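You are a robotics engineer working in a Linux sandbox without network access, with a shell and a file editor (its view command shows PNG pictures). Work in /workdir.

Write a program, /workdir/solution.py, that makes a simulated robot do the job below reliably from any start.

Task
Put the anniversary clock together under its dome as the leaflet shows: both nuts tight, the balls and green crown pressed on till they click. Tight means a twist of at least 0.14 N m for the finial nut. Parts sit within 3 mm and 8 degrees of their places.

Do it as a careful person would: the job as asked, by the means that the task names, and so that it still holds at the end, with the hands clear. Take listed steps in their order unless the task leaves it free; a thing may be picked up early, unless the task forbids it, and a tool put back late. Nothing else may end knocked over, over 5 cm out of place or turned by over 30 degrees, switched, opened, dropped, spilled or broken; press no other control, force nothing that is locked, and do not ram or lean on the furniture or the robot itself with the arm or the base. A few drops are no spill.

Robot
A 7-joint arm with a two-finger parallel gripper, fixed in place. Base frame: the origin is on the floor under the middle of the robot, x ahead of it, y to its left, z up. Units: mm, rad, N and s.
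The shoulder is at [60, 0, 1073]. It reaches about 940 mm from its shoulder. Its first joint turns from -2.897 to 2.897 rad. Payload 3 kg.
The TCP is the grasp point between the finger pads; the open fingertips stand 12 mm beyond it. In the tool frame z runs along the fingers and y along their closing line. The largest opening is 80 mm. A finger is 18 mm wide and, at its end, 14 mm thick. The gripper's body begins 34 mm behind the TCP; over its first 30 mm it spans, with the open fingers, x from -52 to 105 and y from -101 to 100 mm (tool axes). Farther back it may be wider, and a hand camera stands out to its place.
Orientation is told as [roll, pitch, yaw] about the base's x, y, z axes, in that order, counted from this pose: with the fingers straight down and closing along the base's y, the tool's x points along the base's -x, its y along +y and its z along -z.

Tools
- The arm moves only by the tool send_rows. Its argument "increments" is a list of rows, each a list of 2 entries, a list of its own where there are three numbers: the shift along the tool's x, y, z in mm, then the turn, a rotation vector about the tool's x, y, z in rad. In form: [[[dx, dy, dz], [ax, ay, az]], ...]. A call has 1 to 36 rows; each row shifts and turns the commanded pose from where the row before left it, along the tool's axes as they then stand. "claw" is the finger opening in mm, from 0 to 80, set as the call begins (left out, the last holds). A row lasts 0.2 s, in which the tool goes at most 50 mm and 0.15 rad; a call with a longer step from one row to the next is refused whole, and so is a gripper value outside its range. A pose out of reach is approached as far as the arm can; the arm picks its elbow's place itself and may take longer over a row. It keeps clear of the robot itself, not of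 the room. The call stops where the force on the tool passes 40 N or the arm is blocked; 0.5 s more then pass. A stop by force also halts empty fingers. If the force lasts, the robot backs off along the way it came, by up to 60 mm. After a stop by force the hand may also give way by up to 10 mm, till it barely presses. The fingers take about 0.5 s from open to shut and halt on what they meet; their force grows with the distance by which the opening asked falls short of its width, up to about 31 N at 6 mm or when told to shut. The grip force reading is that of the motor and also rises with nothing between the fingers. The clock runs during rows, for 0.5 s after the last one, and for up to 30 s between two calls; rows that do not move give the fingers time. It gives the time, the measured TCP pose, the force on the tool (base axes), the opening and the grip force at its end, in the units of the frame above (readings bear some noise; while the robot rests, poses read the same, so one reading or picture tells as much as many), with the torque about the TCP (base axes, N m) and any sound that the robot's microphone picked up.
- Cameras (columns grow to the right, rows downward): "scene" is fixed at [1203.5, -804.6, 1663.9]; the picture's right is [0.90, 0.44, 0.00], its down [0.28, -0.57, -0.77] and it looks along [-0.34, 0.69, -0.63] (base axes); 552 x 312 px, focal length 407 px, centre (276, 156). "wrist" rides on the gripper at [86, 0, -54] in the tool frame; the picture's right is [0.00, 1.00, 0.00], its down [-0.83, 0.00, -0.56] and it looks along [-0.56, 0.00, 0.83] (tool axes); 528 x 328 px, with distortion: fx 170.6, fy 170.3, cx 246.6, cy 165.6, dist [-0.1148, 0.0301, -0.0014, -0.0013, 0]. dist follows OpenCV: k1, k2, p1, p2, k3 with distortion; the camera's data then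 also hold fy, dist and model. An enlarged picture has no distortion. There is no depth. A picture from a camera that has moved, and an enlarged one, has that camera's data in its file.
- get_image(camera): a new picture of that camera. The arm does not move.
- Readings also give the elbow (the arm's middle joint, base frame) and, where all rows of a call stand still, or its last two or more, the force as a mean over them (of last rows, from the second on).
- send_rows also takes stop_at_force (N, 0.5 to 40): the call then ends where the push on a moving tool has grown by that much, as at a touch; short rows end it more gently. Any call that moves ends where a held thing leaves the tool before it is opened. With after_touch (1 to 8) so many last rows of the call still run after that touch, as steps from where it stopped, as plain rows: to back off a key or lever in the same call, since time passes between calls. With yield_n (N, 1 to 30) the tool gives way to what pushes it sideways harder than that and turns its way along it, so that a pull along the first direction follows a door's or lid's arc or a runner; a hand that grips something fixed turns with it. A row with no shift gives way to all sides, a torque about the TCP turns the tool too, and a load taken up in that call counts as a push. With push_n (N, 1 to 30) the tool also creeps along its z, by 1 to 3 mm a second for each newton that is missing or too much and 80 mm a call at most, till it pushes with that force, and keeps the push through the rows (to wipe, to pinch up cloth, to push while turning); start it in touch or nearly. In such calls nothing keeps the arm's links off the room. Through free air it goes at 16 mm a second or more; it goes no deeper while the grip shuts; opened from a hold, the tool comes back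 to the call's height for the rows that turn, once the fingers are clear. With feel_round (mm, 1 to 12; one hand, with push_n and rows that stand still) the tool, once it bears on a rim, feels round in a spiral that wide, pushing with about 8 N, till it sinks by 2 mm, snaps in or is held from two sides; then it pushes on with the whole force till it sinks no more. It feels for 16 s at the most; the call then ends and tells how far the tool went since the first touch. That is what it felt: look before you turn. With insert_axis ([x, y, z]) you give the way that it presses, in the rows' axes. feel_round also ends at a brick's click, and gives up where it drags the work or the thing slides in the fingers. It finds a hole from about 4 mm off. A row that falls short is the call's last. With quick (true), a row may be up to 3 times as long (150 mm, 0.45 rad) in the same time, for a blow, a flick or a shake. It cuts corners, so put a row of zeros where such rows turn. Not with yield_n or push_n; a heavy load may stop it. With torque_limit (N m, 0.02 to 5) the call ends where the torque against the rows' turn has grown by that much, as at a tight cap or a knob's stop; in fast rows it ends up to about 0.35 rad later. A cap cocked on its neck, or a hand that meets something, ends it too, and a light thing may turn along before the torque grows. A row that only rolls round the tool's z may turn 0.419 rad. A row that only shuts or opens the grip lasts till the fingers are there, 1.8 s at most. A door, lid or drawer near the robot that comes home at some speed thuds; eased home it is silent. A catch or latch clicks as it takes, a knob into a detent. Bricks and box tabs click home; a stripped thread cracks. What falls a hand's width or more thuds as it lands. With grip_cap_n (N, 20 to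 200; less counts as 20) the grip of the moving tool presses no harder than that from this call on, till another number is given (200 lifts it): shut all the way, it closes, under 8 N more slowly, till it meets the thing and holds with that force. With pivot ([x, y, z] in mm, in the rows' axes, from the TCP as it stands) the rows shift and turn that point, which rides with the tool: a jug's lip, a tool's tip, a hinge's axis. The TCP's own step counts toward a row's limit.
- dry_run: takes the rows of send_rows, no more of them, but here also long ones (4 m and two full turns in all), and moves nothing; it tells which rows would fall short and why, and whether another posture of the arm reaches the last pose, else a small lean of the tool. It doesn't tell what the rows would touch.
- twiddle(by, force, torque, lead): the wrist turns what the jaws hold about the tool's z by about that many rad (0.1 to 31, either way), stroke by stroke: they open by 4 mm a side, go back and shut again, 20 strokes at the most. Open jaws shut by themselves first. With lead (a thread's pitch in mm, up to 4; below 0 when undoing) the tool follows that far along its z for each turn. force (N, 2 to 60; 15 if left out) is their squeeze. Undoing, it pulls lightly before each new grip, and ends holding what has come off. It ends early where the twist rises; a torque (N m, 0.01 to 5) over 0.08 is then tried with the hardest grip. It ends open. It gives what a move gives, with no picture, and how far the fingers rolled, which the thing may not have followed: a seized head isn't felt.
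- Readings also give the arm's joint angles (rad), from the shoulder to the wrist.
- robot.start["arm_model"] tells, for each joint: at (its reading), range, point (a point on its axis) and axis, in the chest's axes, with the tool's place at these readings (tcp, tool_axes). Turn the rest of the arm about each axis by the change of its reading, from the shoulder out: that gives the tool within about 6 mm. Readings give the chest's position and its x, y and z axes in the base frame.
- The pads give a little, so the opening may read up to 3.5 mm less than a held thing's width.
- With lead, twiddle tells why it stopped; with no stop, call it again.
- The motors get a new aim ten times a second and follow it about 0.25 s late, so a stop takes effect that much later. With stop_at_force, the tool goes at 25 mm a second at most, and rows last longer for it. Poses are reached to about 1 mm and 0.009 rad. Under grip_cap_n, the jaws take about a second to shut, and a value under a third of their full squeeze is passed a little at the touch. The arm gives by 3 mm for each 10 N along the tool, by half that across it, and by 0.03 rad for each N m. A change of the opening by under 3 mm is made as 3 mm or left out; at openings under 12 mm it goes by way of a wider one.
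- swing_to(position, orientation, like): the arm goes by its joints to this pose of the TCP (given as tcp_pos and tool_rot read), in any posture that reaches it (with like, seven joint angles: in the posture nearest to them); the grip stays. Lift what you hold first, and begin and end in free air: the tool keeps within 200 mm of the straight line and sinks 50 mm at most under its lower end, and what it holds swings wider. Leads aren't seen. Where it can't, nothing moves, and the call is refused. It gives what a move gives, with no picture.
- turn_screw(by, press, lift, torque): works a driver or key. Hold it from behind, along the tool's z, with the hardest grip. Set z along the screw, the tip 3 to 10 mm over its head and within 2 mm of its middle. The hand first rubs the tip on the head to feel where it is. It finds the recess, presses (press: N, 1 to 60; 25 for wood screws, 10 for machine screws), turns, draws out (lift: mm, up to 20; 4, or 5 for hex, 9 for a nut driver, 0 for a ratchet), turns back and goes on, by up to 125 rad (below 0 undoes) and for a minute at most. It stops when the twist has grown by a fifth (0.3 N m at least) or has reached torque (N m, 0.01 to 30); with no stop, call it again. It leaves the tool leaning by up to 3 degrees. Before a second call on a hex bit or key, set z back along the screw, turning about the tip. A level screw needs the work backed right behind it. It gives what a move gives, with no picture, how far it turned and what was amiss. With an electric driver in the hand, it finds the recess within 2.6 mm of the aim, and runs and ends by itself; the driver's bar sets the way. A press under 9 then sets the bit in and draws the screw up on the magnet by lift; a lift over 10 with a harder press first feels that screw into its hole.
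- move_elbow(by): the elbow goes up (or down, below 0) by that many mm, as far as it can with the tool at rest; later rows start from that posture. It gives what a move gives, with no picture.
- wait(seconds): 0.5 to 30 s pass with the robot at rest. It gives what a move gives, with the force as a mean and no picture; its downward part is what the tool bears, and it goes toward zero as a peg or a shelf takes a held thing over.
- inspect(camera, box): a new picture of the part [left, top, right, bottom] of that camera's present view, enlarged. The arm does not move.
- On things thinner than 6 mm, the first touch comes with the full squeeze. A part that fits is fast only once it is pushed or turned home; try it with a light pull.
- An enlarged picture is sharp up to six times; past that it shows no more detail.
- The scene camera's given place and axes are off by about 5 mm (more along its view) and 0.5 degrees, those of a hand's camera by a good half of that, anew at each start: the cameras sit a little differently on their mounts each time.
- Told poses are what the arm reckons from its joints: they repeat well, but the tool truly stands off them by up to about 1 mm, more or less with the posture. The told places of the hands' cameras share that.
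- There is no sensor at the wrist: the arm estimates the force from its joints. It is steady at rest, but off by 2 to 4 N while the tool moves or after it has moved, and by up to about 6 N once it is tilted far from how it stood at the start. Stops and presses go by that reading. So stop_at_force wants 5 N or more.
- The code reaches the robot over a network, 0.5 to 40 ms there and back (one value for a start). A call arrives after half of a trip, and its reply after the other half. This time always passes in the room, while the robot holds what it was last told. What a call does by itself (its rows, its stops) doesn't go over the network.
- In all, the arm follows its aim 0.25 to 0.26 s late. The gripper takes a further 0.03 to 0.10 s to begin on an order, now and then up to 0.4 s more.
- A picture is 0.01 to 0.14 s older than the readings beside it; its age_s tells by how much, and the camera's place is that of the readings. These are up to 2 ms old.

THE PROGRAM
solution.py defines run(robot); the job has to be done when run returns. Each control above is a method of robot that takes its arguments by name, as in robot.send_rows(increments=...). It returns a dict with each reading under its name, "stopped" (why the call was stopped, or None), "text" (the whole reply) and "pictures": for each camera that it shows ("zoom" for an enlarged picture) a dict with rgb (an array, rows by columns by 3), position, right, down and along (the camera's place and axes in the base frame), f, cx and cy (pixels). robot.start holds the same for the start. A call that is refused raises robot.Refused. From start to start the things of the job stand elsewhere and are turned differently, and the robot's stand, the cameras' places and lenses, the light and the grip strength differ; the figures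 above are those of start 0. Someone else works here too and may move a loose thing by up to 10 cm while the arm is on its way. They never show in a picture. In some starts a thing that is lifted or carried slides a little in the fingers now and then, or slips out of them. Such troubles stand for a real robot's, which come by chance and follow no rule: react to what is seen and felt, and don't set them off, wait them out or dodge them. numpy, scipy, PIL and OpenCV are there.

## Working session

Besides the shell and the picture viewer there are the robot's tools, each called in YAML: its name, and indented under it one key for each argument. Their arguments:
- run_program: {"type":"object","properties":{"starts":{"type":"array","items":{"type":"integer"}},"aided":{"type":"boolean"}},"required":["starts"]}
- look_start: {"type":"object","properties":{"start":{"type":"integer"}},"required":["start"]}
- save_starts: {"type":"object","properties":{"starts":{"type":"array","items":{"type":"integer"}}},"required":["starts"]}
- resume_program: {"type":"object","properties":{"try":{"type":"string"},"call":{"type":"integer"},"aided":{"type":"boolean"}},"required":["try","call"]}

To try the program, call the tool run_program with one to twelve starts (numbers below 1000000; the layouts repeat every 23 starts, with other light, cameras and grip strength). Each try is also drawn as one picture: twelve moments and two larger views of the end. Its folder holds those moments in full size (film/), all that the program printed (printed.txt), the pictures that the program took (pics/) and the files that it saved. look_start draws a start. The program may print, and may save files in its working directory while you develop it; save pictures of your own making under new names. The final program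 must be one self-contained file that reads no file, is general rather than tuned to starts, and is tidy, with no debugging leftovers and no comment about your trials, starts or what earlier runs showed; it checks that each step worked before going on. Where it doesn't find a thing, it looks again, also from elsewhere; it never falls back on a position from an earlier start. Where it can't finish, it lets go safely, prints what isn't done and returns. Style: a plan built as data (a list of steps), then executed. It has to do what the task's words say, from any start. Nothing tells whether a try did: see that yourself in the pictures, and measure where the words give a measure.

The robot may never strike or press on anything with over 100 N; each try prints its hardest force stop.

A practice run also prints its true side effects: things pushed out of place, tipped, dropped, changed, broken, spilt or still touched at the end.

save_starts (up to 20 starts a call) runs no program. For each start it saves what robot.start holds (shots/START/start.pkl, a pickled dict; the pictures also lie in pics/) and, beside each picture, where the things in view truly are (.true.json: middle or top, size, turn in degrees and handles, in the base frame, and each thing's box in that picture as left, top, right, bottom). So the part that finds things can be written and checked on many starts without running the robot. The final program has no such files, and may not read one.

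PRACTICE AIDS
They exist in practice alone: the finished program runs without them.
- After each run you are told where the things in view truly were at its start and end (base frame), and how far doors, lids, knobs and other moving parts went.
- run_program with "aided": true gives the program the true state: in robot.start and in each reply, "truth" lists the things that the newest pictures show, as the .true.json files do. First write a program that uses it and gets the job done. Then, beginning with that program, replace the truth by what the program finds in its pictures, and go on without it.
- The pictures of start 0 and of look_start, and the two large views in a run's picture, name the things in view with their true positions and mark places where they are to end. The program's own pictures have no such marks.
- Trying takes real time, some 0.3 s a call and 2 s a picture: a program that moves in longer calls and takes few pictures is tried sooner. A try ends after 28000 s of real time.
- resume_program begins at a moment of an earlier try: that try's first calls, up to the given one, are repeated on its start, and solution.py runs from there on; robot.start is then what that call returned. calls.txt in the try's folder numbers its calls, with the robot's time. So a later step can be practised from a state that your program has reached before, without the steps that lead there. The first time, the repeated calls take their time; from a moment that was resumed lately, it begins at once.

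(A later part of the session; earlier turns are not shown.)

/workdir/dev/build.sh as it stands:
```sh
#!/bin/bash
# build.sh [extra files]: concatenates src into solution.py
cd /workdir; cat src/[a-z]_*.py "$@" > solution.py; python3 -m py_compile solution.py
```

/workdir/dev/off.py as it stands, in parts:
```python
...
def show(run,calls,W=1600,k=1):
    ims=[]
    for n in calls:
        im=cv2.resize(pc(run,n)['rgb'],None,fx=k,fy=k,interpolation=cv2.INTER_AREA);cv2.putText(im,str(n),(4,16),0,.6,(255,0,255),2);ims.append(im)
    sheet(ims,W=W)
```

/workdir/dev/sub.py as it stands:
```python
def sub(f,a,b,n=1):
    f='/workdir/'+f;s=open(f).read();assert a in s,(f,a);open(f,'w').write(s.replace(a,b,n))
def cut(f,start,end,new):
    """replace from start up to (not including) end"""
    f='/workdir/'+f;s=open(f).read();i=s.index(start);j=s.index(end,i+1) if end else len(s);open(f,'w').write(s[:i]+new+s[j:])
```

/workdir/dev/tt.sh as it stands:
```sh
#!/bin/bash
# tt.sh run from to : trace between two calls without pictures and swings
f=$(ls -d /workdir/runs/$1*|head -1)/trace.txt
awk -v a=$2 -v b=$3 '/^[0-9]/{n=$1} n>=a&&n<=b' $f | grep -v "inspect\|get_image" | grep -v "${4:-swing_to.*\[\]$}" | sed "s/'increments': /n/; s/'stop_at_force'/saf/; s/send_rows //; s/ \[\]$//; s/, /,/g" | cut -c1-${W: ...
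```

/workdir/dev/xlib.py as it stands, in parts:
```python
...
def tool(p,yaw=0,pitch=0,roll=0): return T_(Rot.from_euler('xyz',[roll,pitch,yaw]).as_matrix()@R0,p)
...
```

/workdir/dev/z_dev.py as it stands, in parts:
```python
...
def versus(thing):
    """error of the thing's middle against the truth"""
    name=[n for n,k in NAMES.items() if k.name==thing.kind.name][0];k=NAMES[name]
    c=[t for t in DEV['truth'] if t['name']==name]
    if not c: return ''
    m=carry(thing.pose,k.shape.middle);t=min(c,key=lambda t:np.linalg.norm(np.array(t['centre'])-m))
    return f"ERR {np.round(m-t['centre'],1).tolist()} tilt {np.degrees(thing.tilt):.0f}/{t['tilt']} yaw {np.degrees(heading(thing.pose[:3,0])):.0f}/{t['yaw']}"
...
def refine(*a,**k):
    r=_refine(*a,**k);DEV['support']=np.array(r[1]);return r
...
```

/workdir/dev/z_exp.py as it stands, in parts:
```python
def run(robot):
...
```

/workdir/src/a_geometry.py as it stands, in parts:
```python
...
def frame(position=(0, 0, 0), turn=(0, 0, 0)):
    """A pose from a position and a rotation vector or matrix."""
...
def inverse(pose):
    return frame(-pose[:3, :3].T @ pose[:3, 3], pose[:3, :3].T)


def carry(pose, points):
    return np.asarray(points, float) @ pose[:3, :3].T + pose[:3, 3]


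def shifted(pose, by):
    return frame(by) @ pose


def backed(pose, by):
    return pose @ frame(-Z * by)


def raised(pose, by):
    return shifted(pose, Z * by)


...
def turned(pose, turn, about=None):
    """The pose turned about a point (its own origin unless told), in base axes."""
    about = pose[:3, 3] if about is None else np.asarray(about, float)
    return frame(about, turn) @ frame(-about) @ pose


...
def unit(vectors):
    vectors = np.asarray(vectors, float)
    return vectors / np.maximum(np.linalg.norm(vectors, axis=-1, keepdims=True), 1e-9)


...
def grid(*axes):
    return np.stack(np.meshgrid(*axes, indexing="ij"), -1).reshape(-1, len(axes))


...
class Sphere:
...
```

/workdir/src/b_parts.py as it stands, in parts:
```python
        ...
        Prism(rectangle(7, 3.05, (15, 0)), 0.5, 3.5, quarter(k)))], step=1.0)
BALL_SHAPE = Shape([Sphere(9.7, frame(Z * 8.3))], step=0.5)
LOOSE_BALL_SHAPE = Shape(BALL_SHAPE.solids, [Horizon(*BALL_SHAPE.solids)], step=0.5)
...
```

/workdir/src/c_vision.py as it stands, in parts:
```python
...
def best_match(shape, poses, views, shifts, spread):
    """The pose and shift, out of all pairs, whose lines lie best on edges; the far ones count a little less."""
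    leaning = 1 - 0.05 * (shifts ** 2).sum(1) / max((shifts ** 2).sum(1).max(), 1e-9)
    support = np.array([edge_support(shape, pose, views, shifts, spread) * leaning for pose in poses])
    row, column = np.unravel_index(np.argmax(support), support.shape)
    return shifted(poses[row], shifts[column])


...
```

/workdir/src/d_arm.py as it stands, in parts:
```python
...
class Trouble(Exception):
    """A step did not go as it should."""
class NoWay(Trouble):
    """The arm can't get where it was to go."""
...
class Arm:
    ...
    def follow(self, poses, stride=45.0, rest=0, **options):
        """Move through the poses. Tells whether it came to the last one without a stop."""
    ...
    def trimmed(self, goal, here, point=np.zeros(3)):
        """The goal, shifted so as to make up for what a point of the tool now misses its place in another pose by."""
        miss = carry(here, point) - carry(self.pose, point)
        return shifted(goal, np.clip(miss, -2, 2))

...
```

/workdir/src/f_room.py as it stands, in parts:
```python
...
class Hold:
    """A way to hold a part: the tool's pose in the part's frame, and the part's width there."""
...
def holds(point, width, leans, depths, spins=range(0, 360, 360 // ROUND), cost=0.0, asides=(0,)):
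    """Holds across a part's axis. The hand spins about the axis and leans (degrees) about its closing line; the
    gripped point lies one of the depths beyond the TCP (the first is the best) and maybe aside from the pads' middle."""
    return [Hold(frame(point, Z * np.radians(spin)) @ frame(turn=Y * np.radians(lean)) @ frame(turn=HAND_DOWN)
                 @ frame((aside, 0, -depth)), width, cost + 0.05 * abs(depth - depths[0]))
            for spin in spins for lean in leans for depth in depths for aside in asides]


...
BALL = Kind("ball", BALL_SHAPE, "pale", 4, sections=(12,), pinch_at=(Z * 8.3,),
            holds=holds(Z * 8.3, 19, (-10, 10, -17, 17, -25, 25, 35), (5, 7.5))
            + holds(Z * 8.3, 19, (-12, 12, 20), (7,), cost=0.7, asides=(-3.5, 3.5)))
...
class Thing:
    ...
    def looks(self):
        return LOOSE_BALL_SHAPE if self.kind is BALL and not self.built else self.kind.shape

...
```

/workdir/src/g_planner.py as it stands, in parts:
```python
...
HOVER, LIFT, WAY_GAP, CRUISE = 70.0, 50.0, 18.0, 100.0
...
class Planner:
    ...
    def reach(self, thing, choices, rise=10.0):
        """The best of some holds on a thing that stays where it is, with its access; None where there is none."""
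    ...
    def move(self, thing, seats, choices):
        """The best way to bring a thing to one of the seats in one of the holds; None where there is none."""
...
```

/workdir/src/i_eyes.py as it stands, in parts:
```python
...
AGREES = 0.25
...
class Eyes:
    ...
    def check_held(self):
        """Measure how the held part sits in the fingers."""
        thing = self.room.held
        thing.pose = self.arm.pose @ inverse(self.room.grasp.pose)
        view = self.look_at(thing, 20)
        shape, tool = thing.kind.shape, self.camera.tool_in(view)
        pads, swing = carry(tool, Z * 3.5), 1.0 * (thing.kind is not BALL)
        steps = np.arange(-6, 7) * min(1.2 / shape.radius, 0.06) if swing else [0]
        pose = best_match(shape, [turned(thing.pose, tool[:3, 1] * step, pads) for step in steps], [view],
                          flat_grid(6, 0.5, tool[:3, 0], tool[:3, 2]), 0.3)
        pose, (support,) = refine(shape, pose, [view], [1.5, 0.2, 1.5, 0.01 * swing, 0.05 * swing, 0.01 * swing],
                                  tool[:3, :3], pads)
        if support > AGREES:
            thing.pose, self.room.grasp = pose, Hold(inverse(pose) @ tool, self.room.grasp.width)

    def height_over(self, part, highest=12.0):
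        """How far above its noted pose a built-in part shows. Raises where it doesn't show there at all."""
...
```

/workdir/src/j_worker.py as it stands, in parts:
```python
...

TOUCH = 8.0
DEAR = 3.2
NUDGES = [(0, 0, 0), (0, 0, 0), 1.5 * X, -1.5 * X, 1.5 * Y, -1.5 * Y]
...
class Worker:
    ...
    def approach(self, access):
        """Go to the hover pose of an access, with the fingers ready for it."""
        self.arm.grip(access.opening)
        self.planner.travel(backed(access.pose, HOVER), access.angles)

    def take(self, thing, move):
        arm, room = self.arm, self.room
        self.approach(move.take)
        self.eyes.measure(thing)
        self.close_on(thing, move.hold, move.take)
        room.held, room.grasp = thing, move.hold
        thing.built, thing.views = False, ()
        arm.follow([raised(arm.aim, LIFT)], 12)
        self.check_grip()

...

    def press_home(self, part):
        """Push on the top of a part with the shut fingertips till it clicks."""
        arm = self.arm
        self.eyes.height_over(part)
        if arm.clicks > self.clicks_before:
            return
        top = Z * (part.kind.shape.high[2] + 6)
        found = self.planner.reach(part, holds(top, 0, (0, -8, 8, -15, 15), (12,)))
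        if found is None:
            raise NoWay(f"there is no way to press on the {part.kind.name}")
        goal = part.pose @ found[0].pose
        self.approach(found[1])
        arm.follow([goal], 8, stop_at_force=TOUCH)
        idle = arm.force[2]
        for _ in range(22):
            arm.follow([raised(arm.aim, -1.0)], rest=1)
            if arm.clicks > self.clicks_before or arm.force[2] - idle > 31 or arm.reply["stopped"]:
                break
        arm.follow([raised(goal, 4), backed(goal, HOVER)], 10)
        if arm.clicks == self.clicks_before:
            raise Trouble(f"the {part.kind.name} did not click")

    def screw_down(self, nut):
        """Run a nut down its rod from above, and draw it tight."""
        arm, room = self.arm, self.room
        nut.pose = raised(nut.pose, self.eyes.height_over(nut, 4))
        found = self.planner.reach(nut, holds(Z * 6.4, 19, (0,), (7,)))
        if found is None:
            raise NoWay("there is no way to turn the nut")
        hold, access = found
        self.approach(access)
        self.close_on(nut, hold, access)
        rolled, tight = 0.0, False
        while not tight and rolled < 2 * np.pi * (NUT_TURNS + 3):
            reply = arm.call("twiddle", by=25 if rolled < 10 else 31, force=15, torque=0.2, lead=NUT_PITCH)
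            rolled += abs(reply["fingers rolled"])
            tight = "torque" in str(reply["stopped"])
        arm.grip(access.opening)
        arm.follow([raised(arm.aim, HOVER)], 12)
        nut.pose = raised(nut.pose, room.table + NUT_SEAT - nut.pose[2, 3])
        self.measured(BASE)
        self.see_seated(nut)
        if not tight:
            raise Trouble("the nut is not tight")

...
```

```bash
cd /workdir && python3 - <<'EOF'
exec(open('dev/sub.py').read())
cut('src/j_worker.py','    def press_home(','    def screw_down(','''    def press_home(self, part):
        """Push straight down on a part with the shut fingertips, giving way to side forces, till it clicks."""
        arm = self.arm
        height = self.eyes.height_over(part)
        if arm.clicks > self.clicks_before:
            return
        top = Z * (part.kind.shape.high[2] + max(height, 1.5) + 3)
        found = self.planner.reach(part, holds(top, 0, (0,), (12,)) + holds(top, 0, (0,), (12,), cost=0.3, asides=(-4, 4))
                                   + holds(top, 0, (-6, 6), (12,), cost=3))
        if found is None:
            raise NoWay(f"there is no way to press on the {part.kind.name}")
        goal = part.pose @ found[0].pose
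        self.approach(found[1])
        arm.follow([raised(goal, 10)], 15)
        arm.follow([arm.trimmed(goal, raised(goal, 10))], 4, rest=2, stop_at_force=TOUCH)
        idle = arm.force
        for _ in range(30):
            push = arm.force - idle
            if arm.clicks > self.clicks_before or push[2] > HARDEST_PUSH or arm.reply["stopped"]:
                break
            arm.follow([shifted(arm.aim, [*(SIDE_GIVE * push[:2]), -1.0])], rest=2)
        arm.follow([raised(goal, 4), backed(goal, HOVER)], 10)
        if arm.clicks == self.clicks_before:
            raise Trouble(f"the {part.kind.name} did not click")

''')
sub('src/j_worker.py','TOUCH = 8.0\n','TOUCH, HARDEST_PUSH = 8.0, 32.0\nSIDE_GIVE = 0.18\n')
sub('src/j_worker.py','''        room.held, room.grasp = thing, move.hold
''','''        aside = carry(inverse(arm.pose), (thing.pose @ move.hold.pose)[:3, 3])[1]
        room.held, room.grasp = thing, Hold(inverse(thing.pose) @ arm.pose @ frame(Y * aside), move.hold.width)
''')
cut('src/i_eyes.py','        pads, swing = carry(tool','        if support > AGREES:','''        pads, closing = carry(tool, Z * 3.5), tool[:3, 1]
        across = unit(np.cross(closing, Z))
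        axes = np.c_[across, closing, np.cross(across, closing)]
        swing, play = (0.0, 0.25) if thing.kind is BALL else (0.01, 0.7)
        steps = np.arange(-6, 7) * min(1.2 / shape.radius, 0.06) if swing else [0]
        pose = best_match(shape, [turned(thing.pose, closing * step, pads) for step in steps], [view],
                          grid(np.arange(-4, 5) * play * 0.7, [0], np.arange(-8, 8.1, 0.5)) @ axes.T, 0.3)
        pose = shifted(pose, 0 * across)
        pose, (support,) = refine(shape, pose, [view], [play, 0.2, 2.0, swing, 5 * swing, swing], axes, pads)
''')
sub('src/i_eyes.py','        pose = shifted(pose, 0 * across)\n','')
sub('src/i_eyes.py','''grid(np.arange(-4, 5) * play * 0.7, [0],''','''grid(np.arange(-4, 5) * 50 * swing, [0],''')
sub('src/b_parts.py','Sphere(9.7, frame(Z * 8.3))','Sphere(9.65, frame(Z * 8.3))')
sub('dev/z_dev.py',"m=carry(thing.pose,k.shape.middle);","m=carry(thing.pose,k.shape.middle+(Z*.7 if k is BALL else 0));")
EOF
dev/build.sh dev/z_dev.py
```

```text
(no output)
```

run_program:
  starts: [5,8,11,20]
  aided: true

```text
start 5: the program ran to its end; ended at 1284 s after 740 calls; force stops 0; side effects: none; picture: runs/034_start5/film.png
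truly, at the start (base frame, mm): clock base middle [580.0, 199.0, 801.0], turned 85.0 degrees; pendulum middle [518.0, 408.0, 769.0], turned -107.0 degrees; pillar foot middle [602.0, 315.0, 746.0], turned 174.0 degrees; clock pillar middle [278.0, 394.0, 771.0], turned -13.0 degrees; pillar foot middle [451.0, 299.0, 746.0], turned 17.0 degrees; clock pillar middle [621.0, 460.0, 771.0], turned 78.0 degrees; clock platform middle [520.0, -83.0, 747.0], turned -53.0 degrees; clock movement middle [361.0, -266.0, 781.0], turned 60.0 degrees; glass dome middle [569.0, -256.0, 860.0], turned 63.0 degrees; pendulum ball middle [415.0, 567.0, 749.0], turned -149.0 degrees; pendulum ball middle [320.0, 533.0, 749.0], turned -101.0 degrees; pendulum ball middle [404.0, 266.0, 749.0], turned -138.0 degrees; pendulum ball middle [376.0, 113.0, 749.0], turned 10.0 degrees; finial nut middle [325.0, -194.0, 749.0], turned 88.0 degrees; finial nut middle [493.0, 18.0, 749.0], turned 169.0 degrees; clock crown middle [667.0, 476.0, 748.0], turned 82.0 degrees
truly, at the end (base frame, mm): clock base middle [580.0, 199.0, 801.0], turned 85.0 degrees; pendulum middle [581.0, 199.0, 804.0], turned -6.0 degrees; pillar foot middle [584.0, 246.0, 777.0], turned 169.0 degrees; clock pillar middle [576.0, 151.0, 814.0], turned -64.0 degrees; pillar foot middle [577.0, 151.0, 777.0], turned 4.0 degrees; clock pillar middle [585.0, 246.0, 814.0], turned 63.0 degrees; clock platform middle [581.0, 199.0, 852.0], turned 85.0 degrees; clock movement middle [582.0, 198.0, 891.0], turned 85.0 degrees; glass dome middle [582.0, 199.0, 882.0], turned 104.0 degrees; pendulum ball middle [578.0, 173.0, 789.0], turned -15.0 degrees; pendulum ball middle [555.0, 201.0, 789.0], turned -178.0 degrees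; finial nut middle [584.0, 247.0, 865.0], turned 93.0 degrees; finial nut middle [576.0, 151.0, 865.0], turned -72.0 degrees; clock crown middle [581.0, 198.0, 940.0], turned -52.0 degrees; platform rest middle [370.0, 10.0, 749.0], turned -90.0 degrees
[346] trouble (put foot 2 on its rod): the foot slipped out of the fingers
[685] trouble (set the dome over the clock): the dome slipped out of the fingers
calls 740 pics 259 real 1389s cpu 144s

start 8: the program ran to its end; ended at 1391 s after 781 calls; force stops 0; side effects: none; picture: runs/034_start8/film.png
truly, at the start (base frame, mm): clock base middle [212.0, 432.0, 801.0], turned 91.0 degrees; pendulum middle [170.0, 688.0, 769.0], turned -119.0 degrees; pillar foot middle [308.0, 541.0, 746.0], turned -137.0 degrees; clock pillar middle [381.0, 578.0, 771.0], turned -86.0 degrees; pillar foot middle [302.0, 609.0, 746.0], turned -142.0 degrees; clock pillar middle [20.0, 474.0, 771.0], turned -42.0 degrees; clock platform middle [491.0, 108.0, 747.0], turned 142.0 degrees; clock movement middle [490.0, 402.0, 781.0], turned -168.0 degrees; glass dome middle [647.0, 286.0, 860.0], turned 115.0 degrees; pendulum ball middle [252.0, 648.0, 749.0], turned 86.0 degrees; pendulum ball middle [-122.0, 677.0, 749.0], turned -106.0 degrees; pendulum ball middle [107.0, 744.0, 749.0], turned -179.0 degrees; pendulum ball middle [52.0, 763.0, 749.0], turned 93.0 degrees; finial nut middle [382.0, 395.0, 749.0], turned -131.0 degrees; finial nut middle [407.0, 111.0, 749.0], turned 105.0 degrees; clock crown middle [150.0, 792.0, 748.0], turned -39.0 degrees
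truly, at the end (base frame, mm): clock base middle [211.0, 429.0, 801.0], turned 90.0 degrees; pendulum middle [211.0, 429.0, 804.0], turned 0.0 degrees; pillar foot middle [211.0, 381.0, 777.0], turned -142.0 degrees; clock pillar middle [211.0, 381.0, 814.0], turned -83.0 degrees; pillar foot middle [210.0, 477.0, 777.0], turned -158.0 degrees; clock pillar middle [210.0, 477.0, 814.0], turned -68.0 degrees; clock platform middle [211.0, 429.0, 852.0], turned -90.0 degrees; clock movement middle [211.0, 429.0, 891.0], turned -90.0 degrees; glass dome middle [212.0, 428.0, 882.0], turned 161.0 degrees; pendulum ball middle [185.0, 429.0, 789.0], turned 94.0 degrees; finial nut middle [211.0, 477.0, 865.0], turned 112.0 degrees; finial nut middle [211.0, 381.0, 865.0], turned -39.0 degrees; clock crown middle [211.0, 429.0, 940.0], turned 2.0 degrees; platform rest middle [325.0, 269.0, 749.0], turned -45.0 degrees
[620] trouble (stand the movement on the platform): the movement does not go on
[641] trouble (stand the movement on the platform): the movement is not where it was
calls 781 pics 255 real 1604s cpu 156s

start 11: the program ran to its end; ended at 72 s after 58 calls; force stops 0; side effects: ac nut0 is still touched; picture: runs/034_start11/film.png
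truly, at the start (base frame, mm): clock base middle [499.0, 503.0, 801.0], turned -60.0 degrees; pendulum middle [288.0, 419.0, 769.0], turned 79.0 degrees; pillar foot middle [72.0, 561.0, 746.0], turned -140.0 degrees; clock pillar middle [187.0, 698.0, 771.0], turned -92.0 degrees; pillar foot middle [412.0, 614.0, 746.0], turned -145.0 degrees; clock pillar middle [27.0, 584.0, 771.0], turned 1.0 degrees; clock platform middle [600.0, 264.0, 747.0], turned -63.0 degrees; clock movement middle [622.0, 370.0, 781.0], turned 77.0 degrees; glass dome middle [712.0, 138.0, 860.0], turned -51.0 degrees; pendulum ball middle [43.0, 630.0, 749.0], turned 145.0 degrees; pendulum ball middle [387.0, 574.0, 749.0], turned 0.0 degrees; pendulum ball middle [375.0, 308.0, 749.0], turned 162.0 degrees; pendulum ball middle [146.0, 450.0, 749.0], turned -17.0 degrees; finial nut middle [386.0, 400.0, 749.0], turned -133.0 degrees; finial nut middle [519.0, 158.0, 749.0], turned -149.0 degrees; clock crown middle [373.0, 443.0, 748.0], turned -113.0 degrees
truly, at the end (base frame, mm): clock base middle [499.0, 503.0, 801.0], turned -60.0 degrees; pendulum middle [288.0, 419.0, 769.0], turned 79.0 degrees; pillar foot middle [72.0, 561.0, 746.0], turned -140.0 degrees; clock pillar middle [187.0, 698.0, 771.0], turned -92.0 degrees; pillar foot middle [412.0, 614.0, 746.0], turned -145.0 degrees; clock pillar middle [27.0, 584.0, 771.0], turned 1.0 degrees; clock platform middle [600.0, 264.0, 747.0], turned -63.0 degrees; clock movement middle [622.0, 370.0, 781.0], turned 77.0 degrees; glass dome middle [712.0, 138.0, 860.0], turned -51.0 degrees; pendulum ball middle [387.0, 574.0, 749.0], turned 0.0 degrees; pendulum ball middle [375.0, 308.0, 749.0], turned 162.0 degrees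; pendulum ball middle [146.0, 450.0, 749.0], turned -17.0 degrees; finial nut middle [385.0, 399.0, 799.0], turned 35.0 degrees; finial nut middle [519.0, 158.0, 749.0], turned -149.0 degrees; clock crown middle [373.0, 443.0, 748.0], turned -113.0 degrees; platform rest middle [467.0, 269.0, 749.0], turned -45.0 degrees
[58] trouble (make room round the base): there is no clear way for the arm
[58] trouble (make room round the base): there is no clear way for the arm
[58] trouble (make room round the base): there is no clear way for the arm
[58] trouble (make room round the base): there is no clear way for the arm
[58] trouble (make room round the base): there is no clear way for the arm
[58] trouble (make room round the base): there is no clear way for the arm
[58] could not stand clear: there is no clear way for the arm
[58] not done: make room round the base; put the pendulum on the centre pin; press ball 1 onto the pendulum; press ball 2 onto the pendulum; press ball 3 onto the pendulum; press ball 4 onto the pendulum; square the pendulum; put foot 1 on its rod; put foot 2 on its rod; put pillar 1 on its rod; put pillar 2 on its rod; lay the platform on the pillars; screw nut 1 tight; screw nut 2 tight; stand the movement on the platform; press the crown onto the movement; set the dome over the clock; stand clear
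calls 58 pics 37 real 96s cpu 34s

start 20: the program ran to its end; ended at 1647 s after 1102 calls; force stops 0; side effects: none; picture: runs/034_start20/film.png
truly, at the start (base frame, mm): clock base middle [523.0, 349.0, 801.0], turned 149.0 degrees; pendulum middle [402.0, 244.0, 769.0], turned -10.0 degrees; pillar foot middle [346.0, 554.0, 746.0], turned -42.0 degrees; clock pillar middle [249.0, 639.0, 771.0], turned -93.0 degrees; pillar foot middle [211.0, 607.0, 746.0], turned 76.0 degrees; clock pillar middle [207.0, 408.0, 771.0], turned -84.0 degrees; clock platform middle [766.0, 330.0, 747.0], turned 71.0 degrees; clock movement middle [619.0, 452.0, 781.0], turned -65.0 degrees; glass dome middle [898.0, 180.0, 860.0], turned -16.0 degrees; pendulum ball middle [346.0, 639.0, 749.0], turned -11.0 degrees; pendulum ball middle [339.0, 424.0, 760.0], turned -101.0 degrees; pendulum ball middle [292.0, 610.0, 749.0], turned -11.0 degrees; pendulum ball middle [689.0, 397.0, 749.0], turned -80.0 degrees; finial nut middle [778.0, 62.0, 749.0], turned -77.0 degrees; finial nut middle [658.0, 292.0, 749.0], turned -144.0 degrees; clock crown middle [560.0, 502.0, 748.0], turned 7.0 degrees
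truly, at the end (base frame, mm): clock base middle [506.0, 360.0, 801.0], turned 151.0 degrees; pendulum middle [506.0, 359.0, 804.0], turned 63.0 degrees; clock pillar middle [548.0, 336.0, 814.0], turned -137.0 degrees; pillar foot middle [465.0, 383.0, 777.0], turned 37.0 degrees; clock pillar middle [465.0, 383.0, 814.0], turned -112.0 degrees; clock platform middle [506.0, 359.0, 852.0], turned 151.0 degrees; clock movement middle [69.0, 653.0, 756.0], turned 176.0 degrees; glass dome middle [898.0, 180.0, 860.0], turned -16.0 degrees; pendulum ball middle [483.0, 371.0, 789.0], turned 82.0 degrees; pendulum ball middle [495.0, 336.0, 789.0], turned 113.0 degrees; pendulum ball middle [530.0, 348.0, 789.0], turned 38.0 degrees; finial nut middle [548.0, 336.0, 865.0], turned -17.0 degrees; finial nut middle [464.0, 383.0, 865.0], turned 41.0 degrees; clock crown middle [65.0, 604.0, 756.0], turned 176.0 degrees; clock parts board middle [309.0, 459.0, 749.0], turned -49.0 degrees
[496] trouble (screw nut 1 tight): the nut slipped out of the fingers
[596] trouble (screw nut 2 tight): the nut slipped out of the fingers
[641] trouble (screw nut 2 tight): the fingers did not get hold of the nut
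[656] trouble (screw nut 2 tight): the nut is not where it was
[740] trouble (screw nut 2 tight): the nut does not go on
[781] trouble (screw nut 2 tight): the base is not where it was
[925] trouble (press the crown onto the movement): the base is not where it was
[965] trouble (press the crown onto the movement): the crown is not where it was
[995] trouble (press the crown onto the movement): the crown is not where it was
[1019] trouble (press the crown onto the movement): the base is not where it was
[1042] trouble (press the crown onto the movement): the base is not where it was
[1098] trouble (press the crown onto the movement): the crown is not where it was
[1102] not done: press the crown onto the movement; set the dome over the clock; stand clear
calls 1102 pics 482 real 1828s cpu 227s
```

```bash
cd /workdir
grep "#" runs/034_start5/trace.txt | grep -v "# move\|PRINT done\|#    \|=====" | grep -v "update \(board\|leaflet\|rest\)" | sed 's/, /,/g; s/   # //' | cut -c1-170 | sed -n '20,175p'
```

```text
update pendulum 1 True [0.63,0.49,0.6] [580.05,198.95,774.23] ERR [0.1,-0.1,-0.9] tilt 0/0 yaw 85/-95.0
lower -> 0.21 ERR [0.1,-0.4,42.9] tilt 0/0 yaw -36/-174.0
height ball -0.5 ERR [-1.1,0.5,-0.9] tilt 0/2 yaw -35/-173.0
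end press ball 1 onto the pendulum True 51s real 12s cpu
update pendulum 2 True [0.6,0.48] [580.14,198.72,774.23] ERR [-0.9,-0.3,-0.9] tilt 0/2 yaw 85/-95.0
update ball 2 True [0.7,0.46] [319.62,533.11,740.68] ERR [-0.4,0.1,0.7] tilt 0/0 yaw 0/-101.0
update ball 1 True [0.55,0.69,0.74] [320.36,533.3,740.59] ERR [0.4,0.3,0.6] tilt 0/0 yaw 0/-101.0
held ball [0.93] in tool [-1.17,0.02,14.27] [0.17,-0.0,-0.99] ERR [0.3,0.4,-0.6] tilt 0/0 yaw -0/-101.0
held ball [0.91] in tool [-1.12,-0.0,14.26] [0.17,-0.0,-0.99] ERR [1.3,0.5,-0.2] tilt 0/0 yaw -6/-107.0
update pendulum 1 True [0.6,0.48,0.53] [580.09,198.96,774.24] ERR [-0.9,-0.0,-0.9] tilt 0/2 yaw 85/-95.0
lower -> 1.01 ERR [0.2,1.5,42.7] tilt 0/0 yaw -6/-107.0
height ball 0.0 ERR [-0.8,-0.6,-1.9] tilt 0/0 yaw -5/-106.0
end press ball 2 onto the pendulum True 65s real 16s cpu
update pendulum 2 True [0.67,0.55] [580.77,198.82,774.24] ERR [-0.2,-0.2,-0.9] tilt 0/0 yaw 85/-96.0
update pendulum 1 True [0.67,0.55,0.53] [580.82,198.82,774.24] ERR [-0.2,-0.2,-0.9] tilt 0/0 yaw 85/-96.0
update pendulum 2 True [0.58,0.51] [580.71,198.8,774.25] ERR [-0.3,-0.2,-0.8] tilt 0/0 yaw 175/-5.0
update ball 2 True [0.6,0.76] [414.68,567.2,740.69] ERR [-0.3,0.2,0.7] tilt 0/0 yaw 0/-149.0
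update ball 1 True [0.58,0.82,0.73] [415.02,566.62,740.62] ERR [0.0,-0.4,0.6] tilt 0/0 yaw 0/-149.0
held ball [0.89] in tool [-2.72,-0.02,20.43] [0.17,0.0,-0.99] ERR [-0.3,-0.1,-0.6] tilt 0/1 yaw -0/-146.0
held ball [0.71] in tool [-2.62,-0.05,19.71] [0.17,0.0,-0.99] ERR [-0.5,0.5,-0.6] tilt 0/1 yaw -95/119.0
update pendulum 1 True [0.58,0.51,0.57] [580.58,198.88,774.26] ERR [-0.4,-0.1,-0.8] tilt 0/0 yaw 175/-5.0
lower -> 0.77 ERR [-0.5,0.4,44.5] tilt 0/2 yaw -95/118.0
height ball 0.5 ERR [0.5,1.5,-1.8] tilt 0/0 yaw -95/118.0
end press ball 3 onto the pendulum True 73s real 13s cpu
update pendulum 2 True [0.61,0.64] [579.57,198.89,774.26] ERR [-0.4,-0.1,-0.8] tilt 0/0 yaw 174/-6.0
update ball 2 True [0.74,0.56] [376.75,113.09,740.64] ERR [0.7,0.1,0.6] tilt 0/0 yaw 0/10.0
update ball 1 True [0.69,0.73,0.58] [376.01,113.08,740.51] ERR [0.0,0.1,0.5] tilt 0/0 yaw 0/10.0
held ball [0.66] in tool [-2.14,-0.01,15.17] [0.17,0.0,-0.98] ERR [-0.1,-0.2,-0.9] tilt 0/0 yaw -0/10.0
held ball [0.84] in tool [-2.07,-0.0,15.01] [0.17,0.0,-0.98] ERR [-0.3,0.6,-1.4] tilt 0/0 yaw 173/-177.0
update pendulum 1 True [0.61,0.64,0.71] [579.77,198.88,774.26] ERR [-0.2,-0.1,-0.8] tilt 0/0 yaw 173/-6.0
lower -> 0.61 ERR [-0.3,-0.4,42.7] tilt 0/0 yaw 173/-177.0
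height ball 0.0 ERR [-1.1,-0.2,-1.8] tilt 0/0 yaw 173/-179.0
end press ball 4 onto the pendulum True 46s real 6s cpu
update base 2 True [0.83,0.82] [580.44,198.66,739.53] ERR [0.4,-0.3,-1.0] tilt 0/0 yaw 84/85.0
update pendulum 2 True [0.64,0.69] [580.88,198.59,774.25] ERR [-0.1,-0.4,-0.8] tilt 0/0 yaw 173/-7.0
end square the pendulum True 8s real 1s cpu
update base 2 True [0.85,0.84] [580.33,198.72,739.56] ERR [0.3,-0.3,-0.9] tilt 0/0 yaw 85/85.0
update foot 2 True [0.9,0.91] [602.45,315.28,739.42] ERR [0.4,0.3,-0.6] tilt 0/0 yaw 0/174.0
update foot 1 True [0.9,0.91,0.89] [602.35,315.24,739.41] ERR [0.3,0.2,-0.6] tilt 0/0 yaw 0/174.0
held foot [0.87] in tool [-3.89,0.01,16.38] [0.5,-0.0,-0.86] ERR [-0.7,-0.1,-1.2] tilt 0/0 yaw -0/173.0
held foot [0.76] in tool [-4.98,0.04,17.23] [0.5,-0.0,-0.87] ERR [0.4,0.2,-2.7] tilt 0/0 yaw -5/168.0
update base 1 True [0.85,0.84,0.81] [580.17,198.69,739.62] ERR [0.2,-0.3,-0.9] tilt 0/0 yaw 85/85.0
lower -> -1.13 ERR [1.3,1.2,97.1] tilt 0/0 yaw -5/168.0
height foot -1.5 ERR [-0.4,0.5,-0.4] tilt 0/0 yaw -5/168.0
end put foot 1 on its rod True 53s real 16s cpu
update base 2 True [0.8,0.8] [580.41,198.67,739.63] ERR [0.4,-0.3,-0.9] tilt 0/0 yaw 84/85.0
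update foot 2 True [0.94,0.9] [450.96,299.55,739.4] ERR [-0.0,0.5,-0.6] tilt 0/0 yaw 0/17.0
update foot 1 True [0.94,0.9,0.76] [451.1,299.48,739.38] ERR [0.1,0.5,-0.6] tilt 0/0 yaw 0/17.0
PRINT trouble (put foot 2 on its rod): the foot slipped out of the fingers
update base 2 True [0.79,0.8] [580.38,198.73,739.64] ERR [0.4,-0.3,-0.9] tilt 0/0 yaw 84/85.0
update foot 2 True [0.94,0.9] [452.75,301.13,739.38] ERR [-0.2,0.1,-0.6] tilt 0/0 yaw 0/27.0
update foot 1 True [0.94,0.9,0.79] [452.84,301.12,739.34] ERR [-0.2,0.1,-0.7] tilt 0/0 yaw 0/27.0
held foot [0.79] in tool [-3.8,-0.03,16.73] [0.5,0.0,-0.87] ERR [0.3,0.2,-1.6] tilt 0/0 yaw -0/26.0
held foot [0.74] in tool [-4.05,-0.04,16.92] [0.5,0.0,-0.87] ERR [-0.5,-0.0,-1.7] tilt 0/0 yaw -21/5.0
update base 1 True [0.79,0.8,0.79] [580.31,198.47,739.66] ERR [0.3,-0.5,-0.8] tilt 0/0 yaw 85/85.0
lower -> -0.95 ERR [-0.3,-0.4,100.3] tilt 0/0 yaw -21/4.0
height foot -1.0 ERR [-0.2,-0.3,-0.3] tilt 0/0 yaw -20/4.0
end put foot 2 on its rod True 71s real 12s cpu
update base 2 True [0.77,0.78] [580.21,198.71,739.68] ERR [0.2,-0.3,-0.8] tilt 0/0 yaw 84/85.0
update pillar 2 True [0.77,0.9] [620.94,460.19,739.31] ERR [-0.1,0.2,-0.7] tilt 0/0 yaw 0/78.0
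update crown 2 True [0.77,0.75] [664.89,461.29,749.13] ERR [-0.0,0.6,-0.8] tilt 97/97 yaw -98/82.0
update pillar 1 True [0.78,0.9,0.79] [620.82,460.0,739.28] ERR [-0.2,-0.0,-0.7] tilt 0/0 yaw 0/78.0
update crown 1 True [0.77,0.75,0.77] [664.8,461.09,749.1] ERR [-0.1,0.4,-0.8] tilt 97/97 yaw -98/82.0
held pillar [0.85] in tool [-1.92,0.08,57.23] [-0.01,-0.0,-1.0] ERR [0.6,0.6,-2.1] tilt 0/0 yaw 0/82.0
held pillar [0.85] in tool [-2.13,-0.05,57.76] [-0.02,0.0,-1.0] ERR [1.0,0.2,-1.6] tilt 1/1 yaw -21/62.0
update base 1 True [0.77,0.78,0.8] [580.18,198.74,739.71] ERR [0.2,-0.3,-0.8] tilt 0/0 yaw 85/85.0
lower -> -0.02 ERR [0.0,0.1,110.3] tilt 1/1 yaw -21/62.0
height pillar -1.5 ERR [-0.3,0.5,-0.3] tilt 0/0 yaw -20/63.0
end put pillar 1 on its rod True 38s real 4s cpu
update base 2 True [0.78,0.77] [580.24,198.69,739.71] ERR [0.2,-0.3,-0.8] tilt 0/0 yaw 85/85.0
update pillar 2 True [0.83,0.85] [277.9,394.09,739.39] ERR [-0.1,0.1,-0.6] tilt 0/0 yaw 0/-13.0
update pillar 1 True [0.83,0.85,0.81] [277.99,394.19,739.37] ERR [-0.0,0.2,-0.6] tilt 0/0 yaw 0/-13.0
held pillar [0.89] in tool [-0.01,0.7,55.67] [0.0,-0.01,-1.0] ERR [0.5,0.4,-1.1] tilt 1/0 yaw 0/-13.0
held pillar [0.81] in tool [-0.98,0.57,56.28] [0.0,-0.01,-1.0] ERR [-1.0,-0.0,-1.8] tilt 0/1 yaw -50/-64.0
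update base 1 True [0.78,0.77,0.74] [580.24,198.7,739.71] ERR [0.2,-0.3,-0.8] tilt 0/0 yaw 85/85.0
lower -> -0.39 ERR [-0.9,-0.2,111.1] tilt 0/0 yaw -50/-65.0
height pillar -1.5 ERR [-0.3,-0.1,-0.3] tilt 0/0 yaw -50/-64.0
end put pillar 2 on its rod True 38s real 2s cpu
update base 2 True [0.77,0.78] [580.35,198.85,739.71] ERR [0.4,-0.2,-0.8] tilt 0/0 yaw 85/85.0
update platform 2 True [0.85,0.91] [519.9,-82.64,739.44] ERR [-0.1,0.4,-0.6] tilt 0/0 yaw 128/-53.0
update dome 1 True [0.93] [568.45,-255.15,739.42] ERR [-0.6,0.9,-0.4] tilt 0/0 yaw 0/63.0
update platform 1 True [0.85,0.92,0.83] [519.92,-82.96,739.48] ERR [-0.1,0.0,-0.5] tilt 0/0 yaw 128/-53.0
held platform [0.81] in tool [0.56,-0.05,13.38] [0.01,0.0,-1.0] ERR [-0.4,1.0,-0.7] tilt 1/0 yaw 128/-53.0
held platform [0.7] in tool [0.55,-0.06,13.57] [-0.0,0.0,-1.0] ERR [0.5,-0.2,-0.8] tilt 0/1 yaw -96/84.0
update base 1 True [0.77,0.78,0.83] [580.42,198.77,739.73] ERR [0.4,-0.2,-0.8] tilt 0/0 yaw 85/85.0
lower -> -0.1 ERR [-0.7,-0.1,50.5] tilt 0/0 yaw -96/85.0
height platform -0.5 ERR [-0.6,-0.2,-0.3] tilt 0/0 yaw -95/85.0
end lay the platform on the pillars True 36s real 3s cpu
update base 2 True [0.68,0.79] [580.36,198.73,739.7] ERR [0.4,-0.3,-0.8] tilt 0/0 yaw 85/85.0
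update nut 2 True [0.76,0.69] [508.05,15.81,748.95] ERR [0.3,0.8,-0.1] tilt 90/90 yaw 169/169.0
update nut 1 True [0.76,0.69,0.79] [508.28,15.87,748.91] ERR [0.6,0.8,-0.1] tilt 90/90 yaw 169/169.0
held nut [0.71] in tool [4.98,-0.02,3.95] [-1.0,-0.0,-0.02] ERR [-0.3,0.7,-0.9] tilt 89/90 yaw 176/-102.0
held nut [0.75] in tool [4.98,0.0,3.98] [-1.0,-0.0,-0.01] ERR [-0.5,1.0,-0.2] tilt 0/1 yaw 115/-66.0
update base 1 True [0.68,0.79,0.74] [580.02,198.81,739.66] ERR [0.0,-0.2,-0.8] tilt 0/0 yaw 85/85.0
lower -> 0.7 ERR [0.2,0.3,38.4] tilt 0/0 yaw 115/-66.0
height nut 0.0 ERR [-0.2,0.0,-0.3] tilt 0/0 yaw 115/-66.0
update base 2 True [0.75,0.75] [580.33,197.24,739.65] ERR [0.3,0.2,-0.8] tilt 0/0 yaw 85/85.0
height nut -1.5 ERR [-0.1,0.4,-1.0] tilt 0/0 yaw 115/-72.0
end screw nut 1 tight True 314s real 7s cpu
update base 2 True [0.77,0.73] [580.08,197.29,739.66] ERR [0.1,0.3,-0.8] tilt 0/0 yaw 85/85.0
update nut 2 True [0.61,0.79] [325.06,-209.2,748.94] ERR [0.6,-0.2,-0.1] tilt 90/90 yaw 88/88.0
update movement 2 True [0.8,0.68] [360.39,-266.14,739.44] ERR [-0.2,-0.4,-0.5] tilt 0/0 yaw 60/60.0
update nut 1 True [0.62,0.79,0.65] [325.01,-208.9,748.9] ERR [0.5,0.1,-0.1] tilt 90/90 yaw 88/88.0
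update movement 1 True [0.8,0.68,0.72] [360.42,-266.11,739.47] ERR [-0.1,-0.4,-0.4] tilt 0/0 yaw 60/60.0
held nut [0.7] in tool [-6.16,0.01,3.5] [1.0,-0.0,-0.01] ERR [0.6,0.2,-0.5] tilt 90/90 yaw 82/3.0
held nut [0.74] in tool [-5.89,0.01,3.48] [1.0,-0.0,-0.01] ERR [0.1,0.9,0.6] tilt 0/1 yaw -80/100.0
update base 1 True [0.77,0.73,0.64] [580.14,197.14,739.69] ERR [0.1,0.1,-0.8] tilt 0/0 yaw 85/85.0
lower -> 0.89 ERR [0.0,-0.1,39.5] tilt 0/0 yaw -80/100.0
height nut 0.0 ERR [0.6,-0.1,-0.3] tilt 0/0 yaw -80/100.0
update base 2 True [0.71,0.73] [580.38,199.02,739.67] ERR [0.4,0.0,-0.8] tilt 0/0 yaw 85/85.0
height nut 1.5 ERR [0.6,-0.2,-1.0] tilt 0/0 yaw -80/93.0
end screw nut 2 tight True 295s real 7s cpu
update base 2 True [0.74,0.7] [580.42,198.9,739.67] ERR [0.4,-0.1,-0.8] tilt 0/0 yaw 85/85.0
update movement 2 True [0.77,0.84] [360.48,-265.98,739.46] ERR [-0.1,-0.2,-0.4] tilt 0/0 yaw 60/60.0
update movement 1 True [0.76,0.84,0.72] [360.28,-265.88,739.44] ERR [-0.3,-0.1,-0.5] tilt 0/0 yaw 60/60.0
held movement [0.72] in tool [-0.6,-0.1,57.11] [0.01,0.0,-1.0] ERR [-0.1,-1.3,-0.3] tilt 1/0 yaw 60/60.0
held movement [0.68] in tool [-0.63,-0.19,57.16] [0.02,0.0,-1.0] ERR [1.0,-0.6,-0.1] tilt 0/1 yaw 85/85.0
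update base 1 True [0.74,0.7,0.72] [580.52,198.86,739.67] ERR [0.5,-0.1,-0.8] tilt 0/0 yaw 85/85.0
lower -> 1.07 ERR [-0.0,-0.6,42.1] tilt 0/1 yaw 85/85.0
height movement -1.0 ERR [0.0,-0.2,-0.6] tilt 0/0 yaw 85/85.0
end stand the movement on the platform True 49s real 4s cpu
update base 2 True [0.69,0.7] [580.66,198.77,739.69] ERR [0.7,-0.2,-0.8] tilt 0/0 yaw 85/85.0
update crown 2 True [0.75,0.8] [664.82,461.21,749.09] ERR [-0.1,0.6,-0.8] tilt 97/97 yaw -98/82.0
update crown 1 True [0.74,0.8,0.8] [665.14,461.47,749.11] ERR [0.2,0.8,-0.8] tilt 97/97 yaw -98/82.0
held crown [0.86] in tool [8.66,-0.03,5.29] [-1.0,0.0,-0.01] ERR [-0.5,0.2,-1.2] tilt 96/97 yaw -98/99.0
held crown [0.84] in tool [8.64,-0.04,5.31] [-1.0,0.0,-0.01] ERR [0.2,0.8,-0.4] tilt 0/0 yaw 130/-52.0
update base 1 True [0.68,0.7,0.75] [580.74,198.99,739.7] ERR [0.7,-0.0,-0.8] tilt 0/0 yaw 85/85.0
lower -> 1.2 ERR [0.1,0.7,40.6] tilt 0/0 yaw 130/-52.0
height crown -0.5 ERR [-0.3,1.0,-1.1] tilt 0/0 yaw 130/-52.0
end press the crown onto the movement True 48s real 4s cpu
update base 2 True [0.71,0.69] [580.45,198.76,739.69] ERR [0.4,-0.2,-0.8] tilt 0/0 yaw 85/85.0
update dome 2 True [0.81,0.86] [569.51,-256.4,739.47] ERR [0.5,-0.4,-0.4] tilt 0/0 yaw 0/63.0
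update dome 1 True [0.81,0.86,0.76] [569.52,-256.34,739.54] ERR [0.5,-0.3,-0.3] tilt 0/0 yaw 0/63.0
PRINT trouble (set the dome over the clock): the dome slipped out of the fingers
update base 2 True [0.68,0.71] [580.64,198.89,739.69] ERR [0.6,-0.1,-0.8] tilt 0/0 yaw 85/85.0
update dome 2 True [0.84,0.84] [570.03,-242.88,739.47] ERR [0.0,0.1,-0.4] tilt 0/0 yaw 0/63.0
update dome 1 True [0.84,0.84,0.77] [570.11,-242.8,739.53] ERR [0.1,0.2,-0.3] tilt 0/0 yaw 0/63.0
held dome [0.76] in tool [0.41,-0.4,232.88] [-0.0,0.0,-1.0] ERR [0.9,-0.2,-0.3] tilt 0/0 yaw -0/63.0
held dome [0.68] in tool [2.19,-0.31,232.58] [-0.01,0.0,-1.0] ERR [0.9,0.5,0.1] tilt 1/0 yaw 40/104.0
update base 1 True [0.68,0.7,0.52] [580.35,198.7,739.7] ERR [0.4,-0.3,-0.8] tilt 0/0 yaw 85/85.0
lower -> 0.12 ERR [-0.4,0.8,229.9] tilt 1/0 yaw 40/104.0
height dome 0.0 ERR [-1.6,-0.3,-0.2] tilt 0/0 yaw 40/104.0
end set the dome over the clock True 89s real 7s cpu
end stand clear True 3s real 0s cpu
```

```bash
cd /workdir && W=200 dev/tt.sh 034_start5 680 686; echo; W=250 dev/tt.sh 034_start5 480 530 | grep -i "twid"; echo;  dev/tt.sh 034_start8 560 645 | grep -v "update base" | cut -c1-165 | head -48
```

```text
   # update dome 1 True [0.81,0.86,0.76] [569.52,-256.34,739.54] ERR [0.5,-0.3,-0.3] tilt 0/0 yaw 0/63.0
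682 {n3} -> 1203.3 [569.3,-256.3,997.9] [0.0,-0.002,2.614] F[-0.3,0.3,1.6] w37.0
683 {n7,saf: 8.0} -> 1205.3 [569.4,-256.3,972.9] [0.0,-0.002,2.616] F[-2.2,0.9,0.5] w37.0
684 {n2,'claw': 0.0} -> 1206.4 [569.3,-256.3,972.9] [0.0,-0.002,2.614] F[-2.2,1.1,0.4] w23.7
685 {n5} -> 1207.9 [569.5,-256.5,1023.0] [0.0,-0.002,2.616] F[-0.9,-0.6,0.0] w0.0 ['stopped in row 5: the held thing left the tool; the commanded pose is now the measured one']
   # PRINT trouble (set the dome over the clock): the dome slipped out of the fingers
686 {n2,'claw': 80.0} -> 1209.2 [569.7,-256.5,1023.4] [0.0,-0.002,2.616] F[-0.6,-0.6,0.4] w80.0


560 twiddle {'by': 31,'force': 15,'torque': 0.2,'lead': 1.0} -> 1092.8 [211.5,381.2,864.0] [-0.01,-0.011,1.293] F[0.7,-1.5,0.1] w28.1 ['fingers rolled: 17.785','stro
561 {n2,'claw': 33.0} -> 1093.7 [211.5,381.2,864.0] [-0.01,-0.011,1.293] F[0.7,-1.5,0.1] w33.0
562 {n6} -> 1095.4 [211.0,380.7,934.1] [-0.01,-0.011,1.293] F[1.4,0.0,-1.0] w33.0
   # height nut -1.0 ERR [0.2,1.2,-1.1] tilt 0/0 yaw 150/-39.0
   # PRINT done: screw nut 2 tight
   # end screw nut 2 tight True 361s real 13s cpu
   # ===== stand the movement on the platform
   # update movement 2 True [0.81,0.77] [489.92,403.12,739.33] ERR [-0.2,1.6,-0.6] tilt 0/0 yaw -168/-168.0
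   # move movement 0.1s ('cost',0.1,'slide',0,'open',47,47,'take z',[0.0,0.0,-1.0],'put z',[0.0,0.0,-1.0],'in tool',[0.0,0.0,57.5])
579 {n2,'claw': 47.0} -> 1123.7 [494.1,388.9,910.8] [0.002,0.002,1.8] F[1.3,-0.2,0.7] w47.0
   # update movement 1 True [0.82,0.77,0.73] [489.97,402.76,739.36] ERR [-0.1,1.2,-0.5] tilt 0/0 yaw -168/-168.0
584 {n3} -> 1130.0 [490.4,403.1,822.0] [0.003,0.0,0.216] F[1.6,0.3,0.2] w47.0
585 {n7,saf: 8.0} -> 1131.9 [488.9,402.6,796.5] [0.002,0.0,0.216] F[0.7,-1.4,2.3] w47.0
586 {n2,'claw': 0.0} -> 1133.0 [488.8,402.6,796.7] [0.002,0.0,0.216] F[0.5,-1.6,2.3] w33.0
587 {n5} -> 1134.5 [489.1,402.2,846.9] [0.002,0.0,0.216] F[0.1,0.3,-2.0] w33.0
   # held movement [0.71] in tool [-0.26,-0.09,55.68] [0.02,0.0,-1.0] ERR [-1.7,0.8,0.4] tilt 1/0 yaw -167/-168.0
   # move movement 0.0s ('cost',0.1,'slide',0,'open',32.8,47,'take z',[-0.0,0.0,-1.0],'put z',[-0.0,-0.02,-1.0],'in tool',[-0.3,-0.1,55.7])
   # held movement [0.54] in tool [-0.24,-0.13,54.99] [0.04,0.0,-1.0] ERR [-0.1,-2.2,1.4] tilt 1/1 yaw -89/-90.0
593 {n4,saf: 8.0} -> 1140.6 [211.0,432.3,917.9] [0.0,0.045,1.573] F[0.7,0.0,-1.7] w33.0
594 {n1,saf: 8.0} -> 1141.4 [210.8,431.8,917.0] [0.0,0.045,1.573] F[0.6,-0.1,-1.7] w33.0
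595 {n8,saf: 8.0} -> 1143.0 [210.8,431.7,913.2] [0.0,0.045,1.573] F[0.3,-0.4,-1.5] w33.0 ["stopped in row 6: the force on the tool changed by as much as was asked; t
   # lower -> 9.34 ERR [-1.0,-2.2,37.3] tilt 1/3 yaw -89/-90.0
596 {n5} -> 1144.6 [210.9,432.2,948.1] [0.0,0.045,1.573] F[0.9,-0.9,-1.1] w33.0
   # held movement [0.47] in tool [-0.49,-0.13,54.43] [0.06,0.0,-1.0] ERR [-0.6,-2.5,1.7] tilt 1/3 yaw -89/-90.0
599 {n4,saf: 8.0} -> 1147.7 [210.9,433.0,916.6] [0.002,0.054,1.573] F[0.0,-0.3,-2.2] w33.0
600 {n1,saf: 8.0} -> 1148.4 [210.8,432.9,916.7] [0.002,0.054,1.573] F[0.0,-0.5,-2.0] w33.0
601 {n8,saf: 8.0} -> 1150.1 [210.9,433.0,913.3] [0.002,0.054,1.573] F[-1.7,-4.4,8.0] w33.0 ["stopped in row 6: the force on the tool changed by as much as was asked;
   # lower -> 9.99 ERR [-0.6,-2.3,36.8] tilt 1/4 yaw -89/-90.0
602 {n5} -> 1151.6 [210.9,432.9,947.9] [0.002,0.074,1.565] F[0.8,-1.2,-1.7] w33.0
   # held movement [0.52] in tool [-8.22,-0.14,53.19] [0.21,0.0,-0.98] ERR [-0.6,-0.5,2.8] tilt 8/5 yaw -90/-90.0
605 {n7,saf: 8.0} -> 1155.1 [212.4,433.7,919.2] [0.003,0.213,1.568] F[-1.5,-0.5,2.9] w33.0
606 {n2,saf: 8.0} -> 1156.0 [212.4,433.9,919.1] [0.002,0.213,1.568] F[-0.9,-1.7,7.5] w33.0
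607 {n8,saf: 8.0} -> 1157.5 [212.5,433.7,919.1] [0.003,0.213,1.568] F[-0.4,-0.2,-1.2] w33.0 ["stopped in row 5: the force on the tool changed by as much as was asked
   # lower -> 16.39 ERR [-1.5,0.4,30.7] tilt 8/13 yaw -90/-90.0
608 {n4} -> 1158.8 [212.1,432.0,946.8] [-0.003,0.225,1.566] F[1.6,-0.6,-2.6] w33.0
   # held movement [0.46] in tool [-8.73,-0.1,52.63] [0.24,0.0,-0.97] ERR [-0.3,-0.6,2.6] tilt 1/13 yaw -90/-90.0
611 {n4,saf: 8.0} -> 1162.6 [209.9,432.6,919.5] [0.0,0.241,1.567] F[1.2,-1.3,-2.4] w33.0 ["stopped in row 4: the force on the tool changed by as much as was asked; t
   # lower -> 17.24 ERR [1.7,-0.5,29.5] tilt 1/14 yaw -90/-90.0
612 {n4} -> 1163.9 [209.7,433.8,947.2] [0.0,0.241,1.567] F[0.8,-0.6,-3.1] w33.0
   # held movement [0.32] in tool [-7.48,-0.12,50.82] [0.25,0.0,-0.97] ERR [-0.9,-1.6,5.1] tilt 1/14 yaw -90/-90.0
615 {n5,saf: 8.0} -> 1168.1 [211.3,436.9,918.9] [-0.005,0.251,1.566] F[0.9,-0.2,-0.9] w33.0 ["stopped in row 5: the force on the tool changed by as much as was asked
   # lower -> 18.69 ERR [-3.0,-4.6,33.1] tilt 1/14 yaw -90/-90.0
616 {n4} -> 1169.4 [210.7,435.3,944.4] [0.003,0.249,1.567] F[1.0,-0.7,-3.6] w33.0
   # held movement [0.33] in tool [-11.44,-0.11,49.12] [0.3,-0.0,-0.95] ERR [-0.7,0.3,4.9] tilt 3/14 yaw -90/-90.0
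619 {n5,saf: 8.0} -> 1173.9 [210.5,432.0,913.8] [0.0,0.309,1.569] F[0.6,-0.9,-2.3] w33.0 ["stopped in row 5: the force on the tool changed by as much as was asked; t
   # lower -> 14.34 ERR [-0.9,5.4,35.9] tilt 3/18 yaw -90/-90.0
620 {n4} -> 1175.2 [210.4,432.1,943.6] [0.002,0.309,1.569] F[0.9,-1.3,-1.9] w33.0
   # PRINT trouble (stand the movement on the platform): the movement does not go on
```

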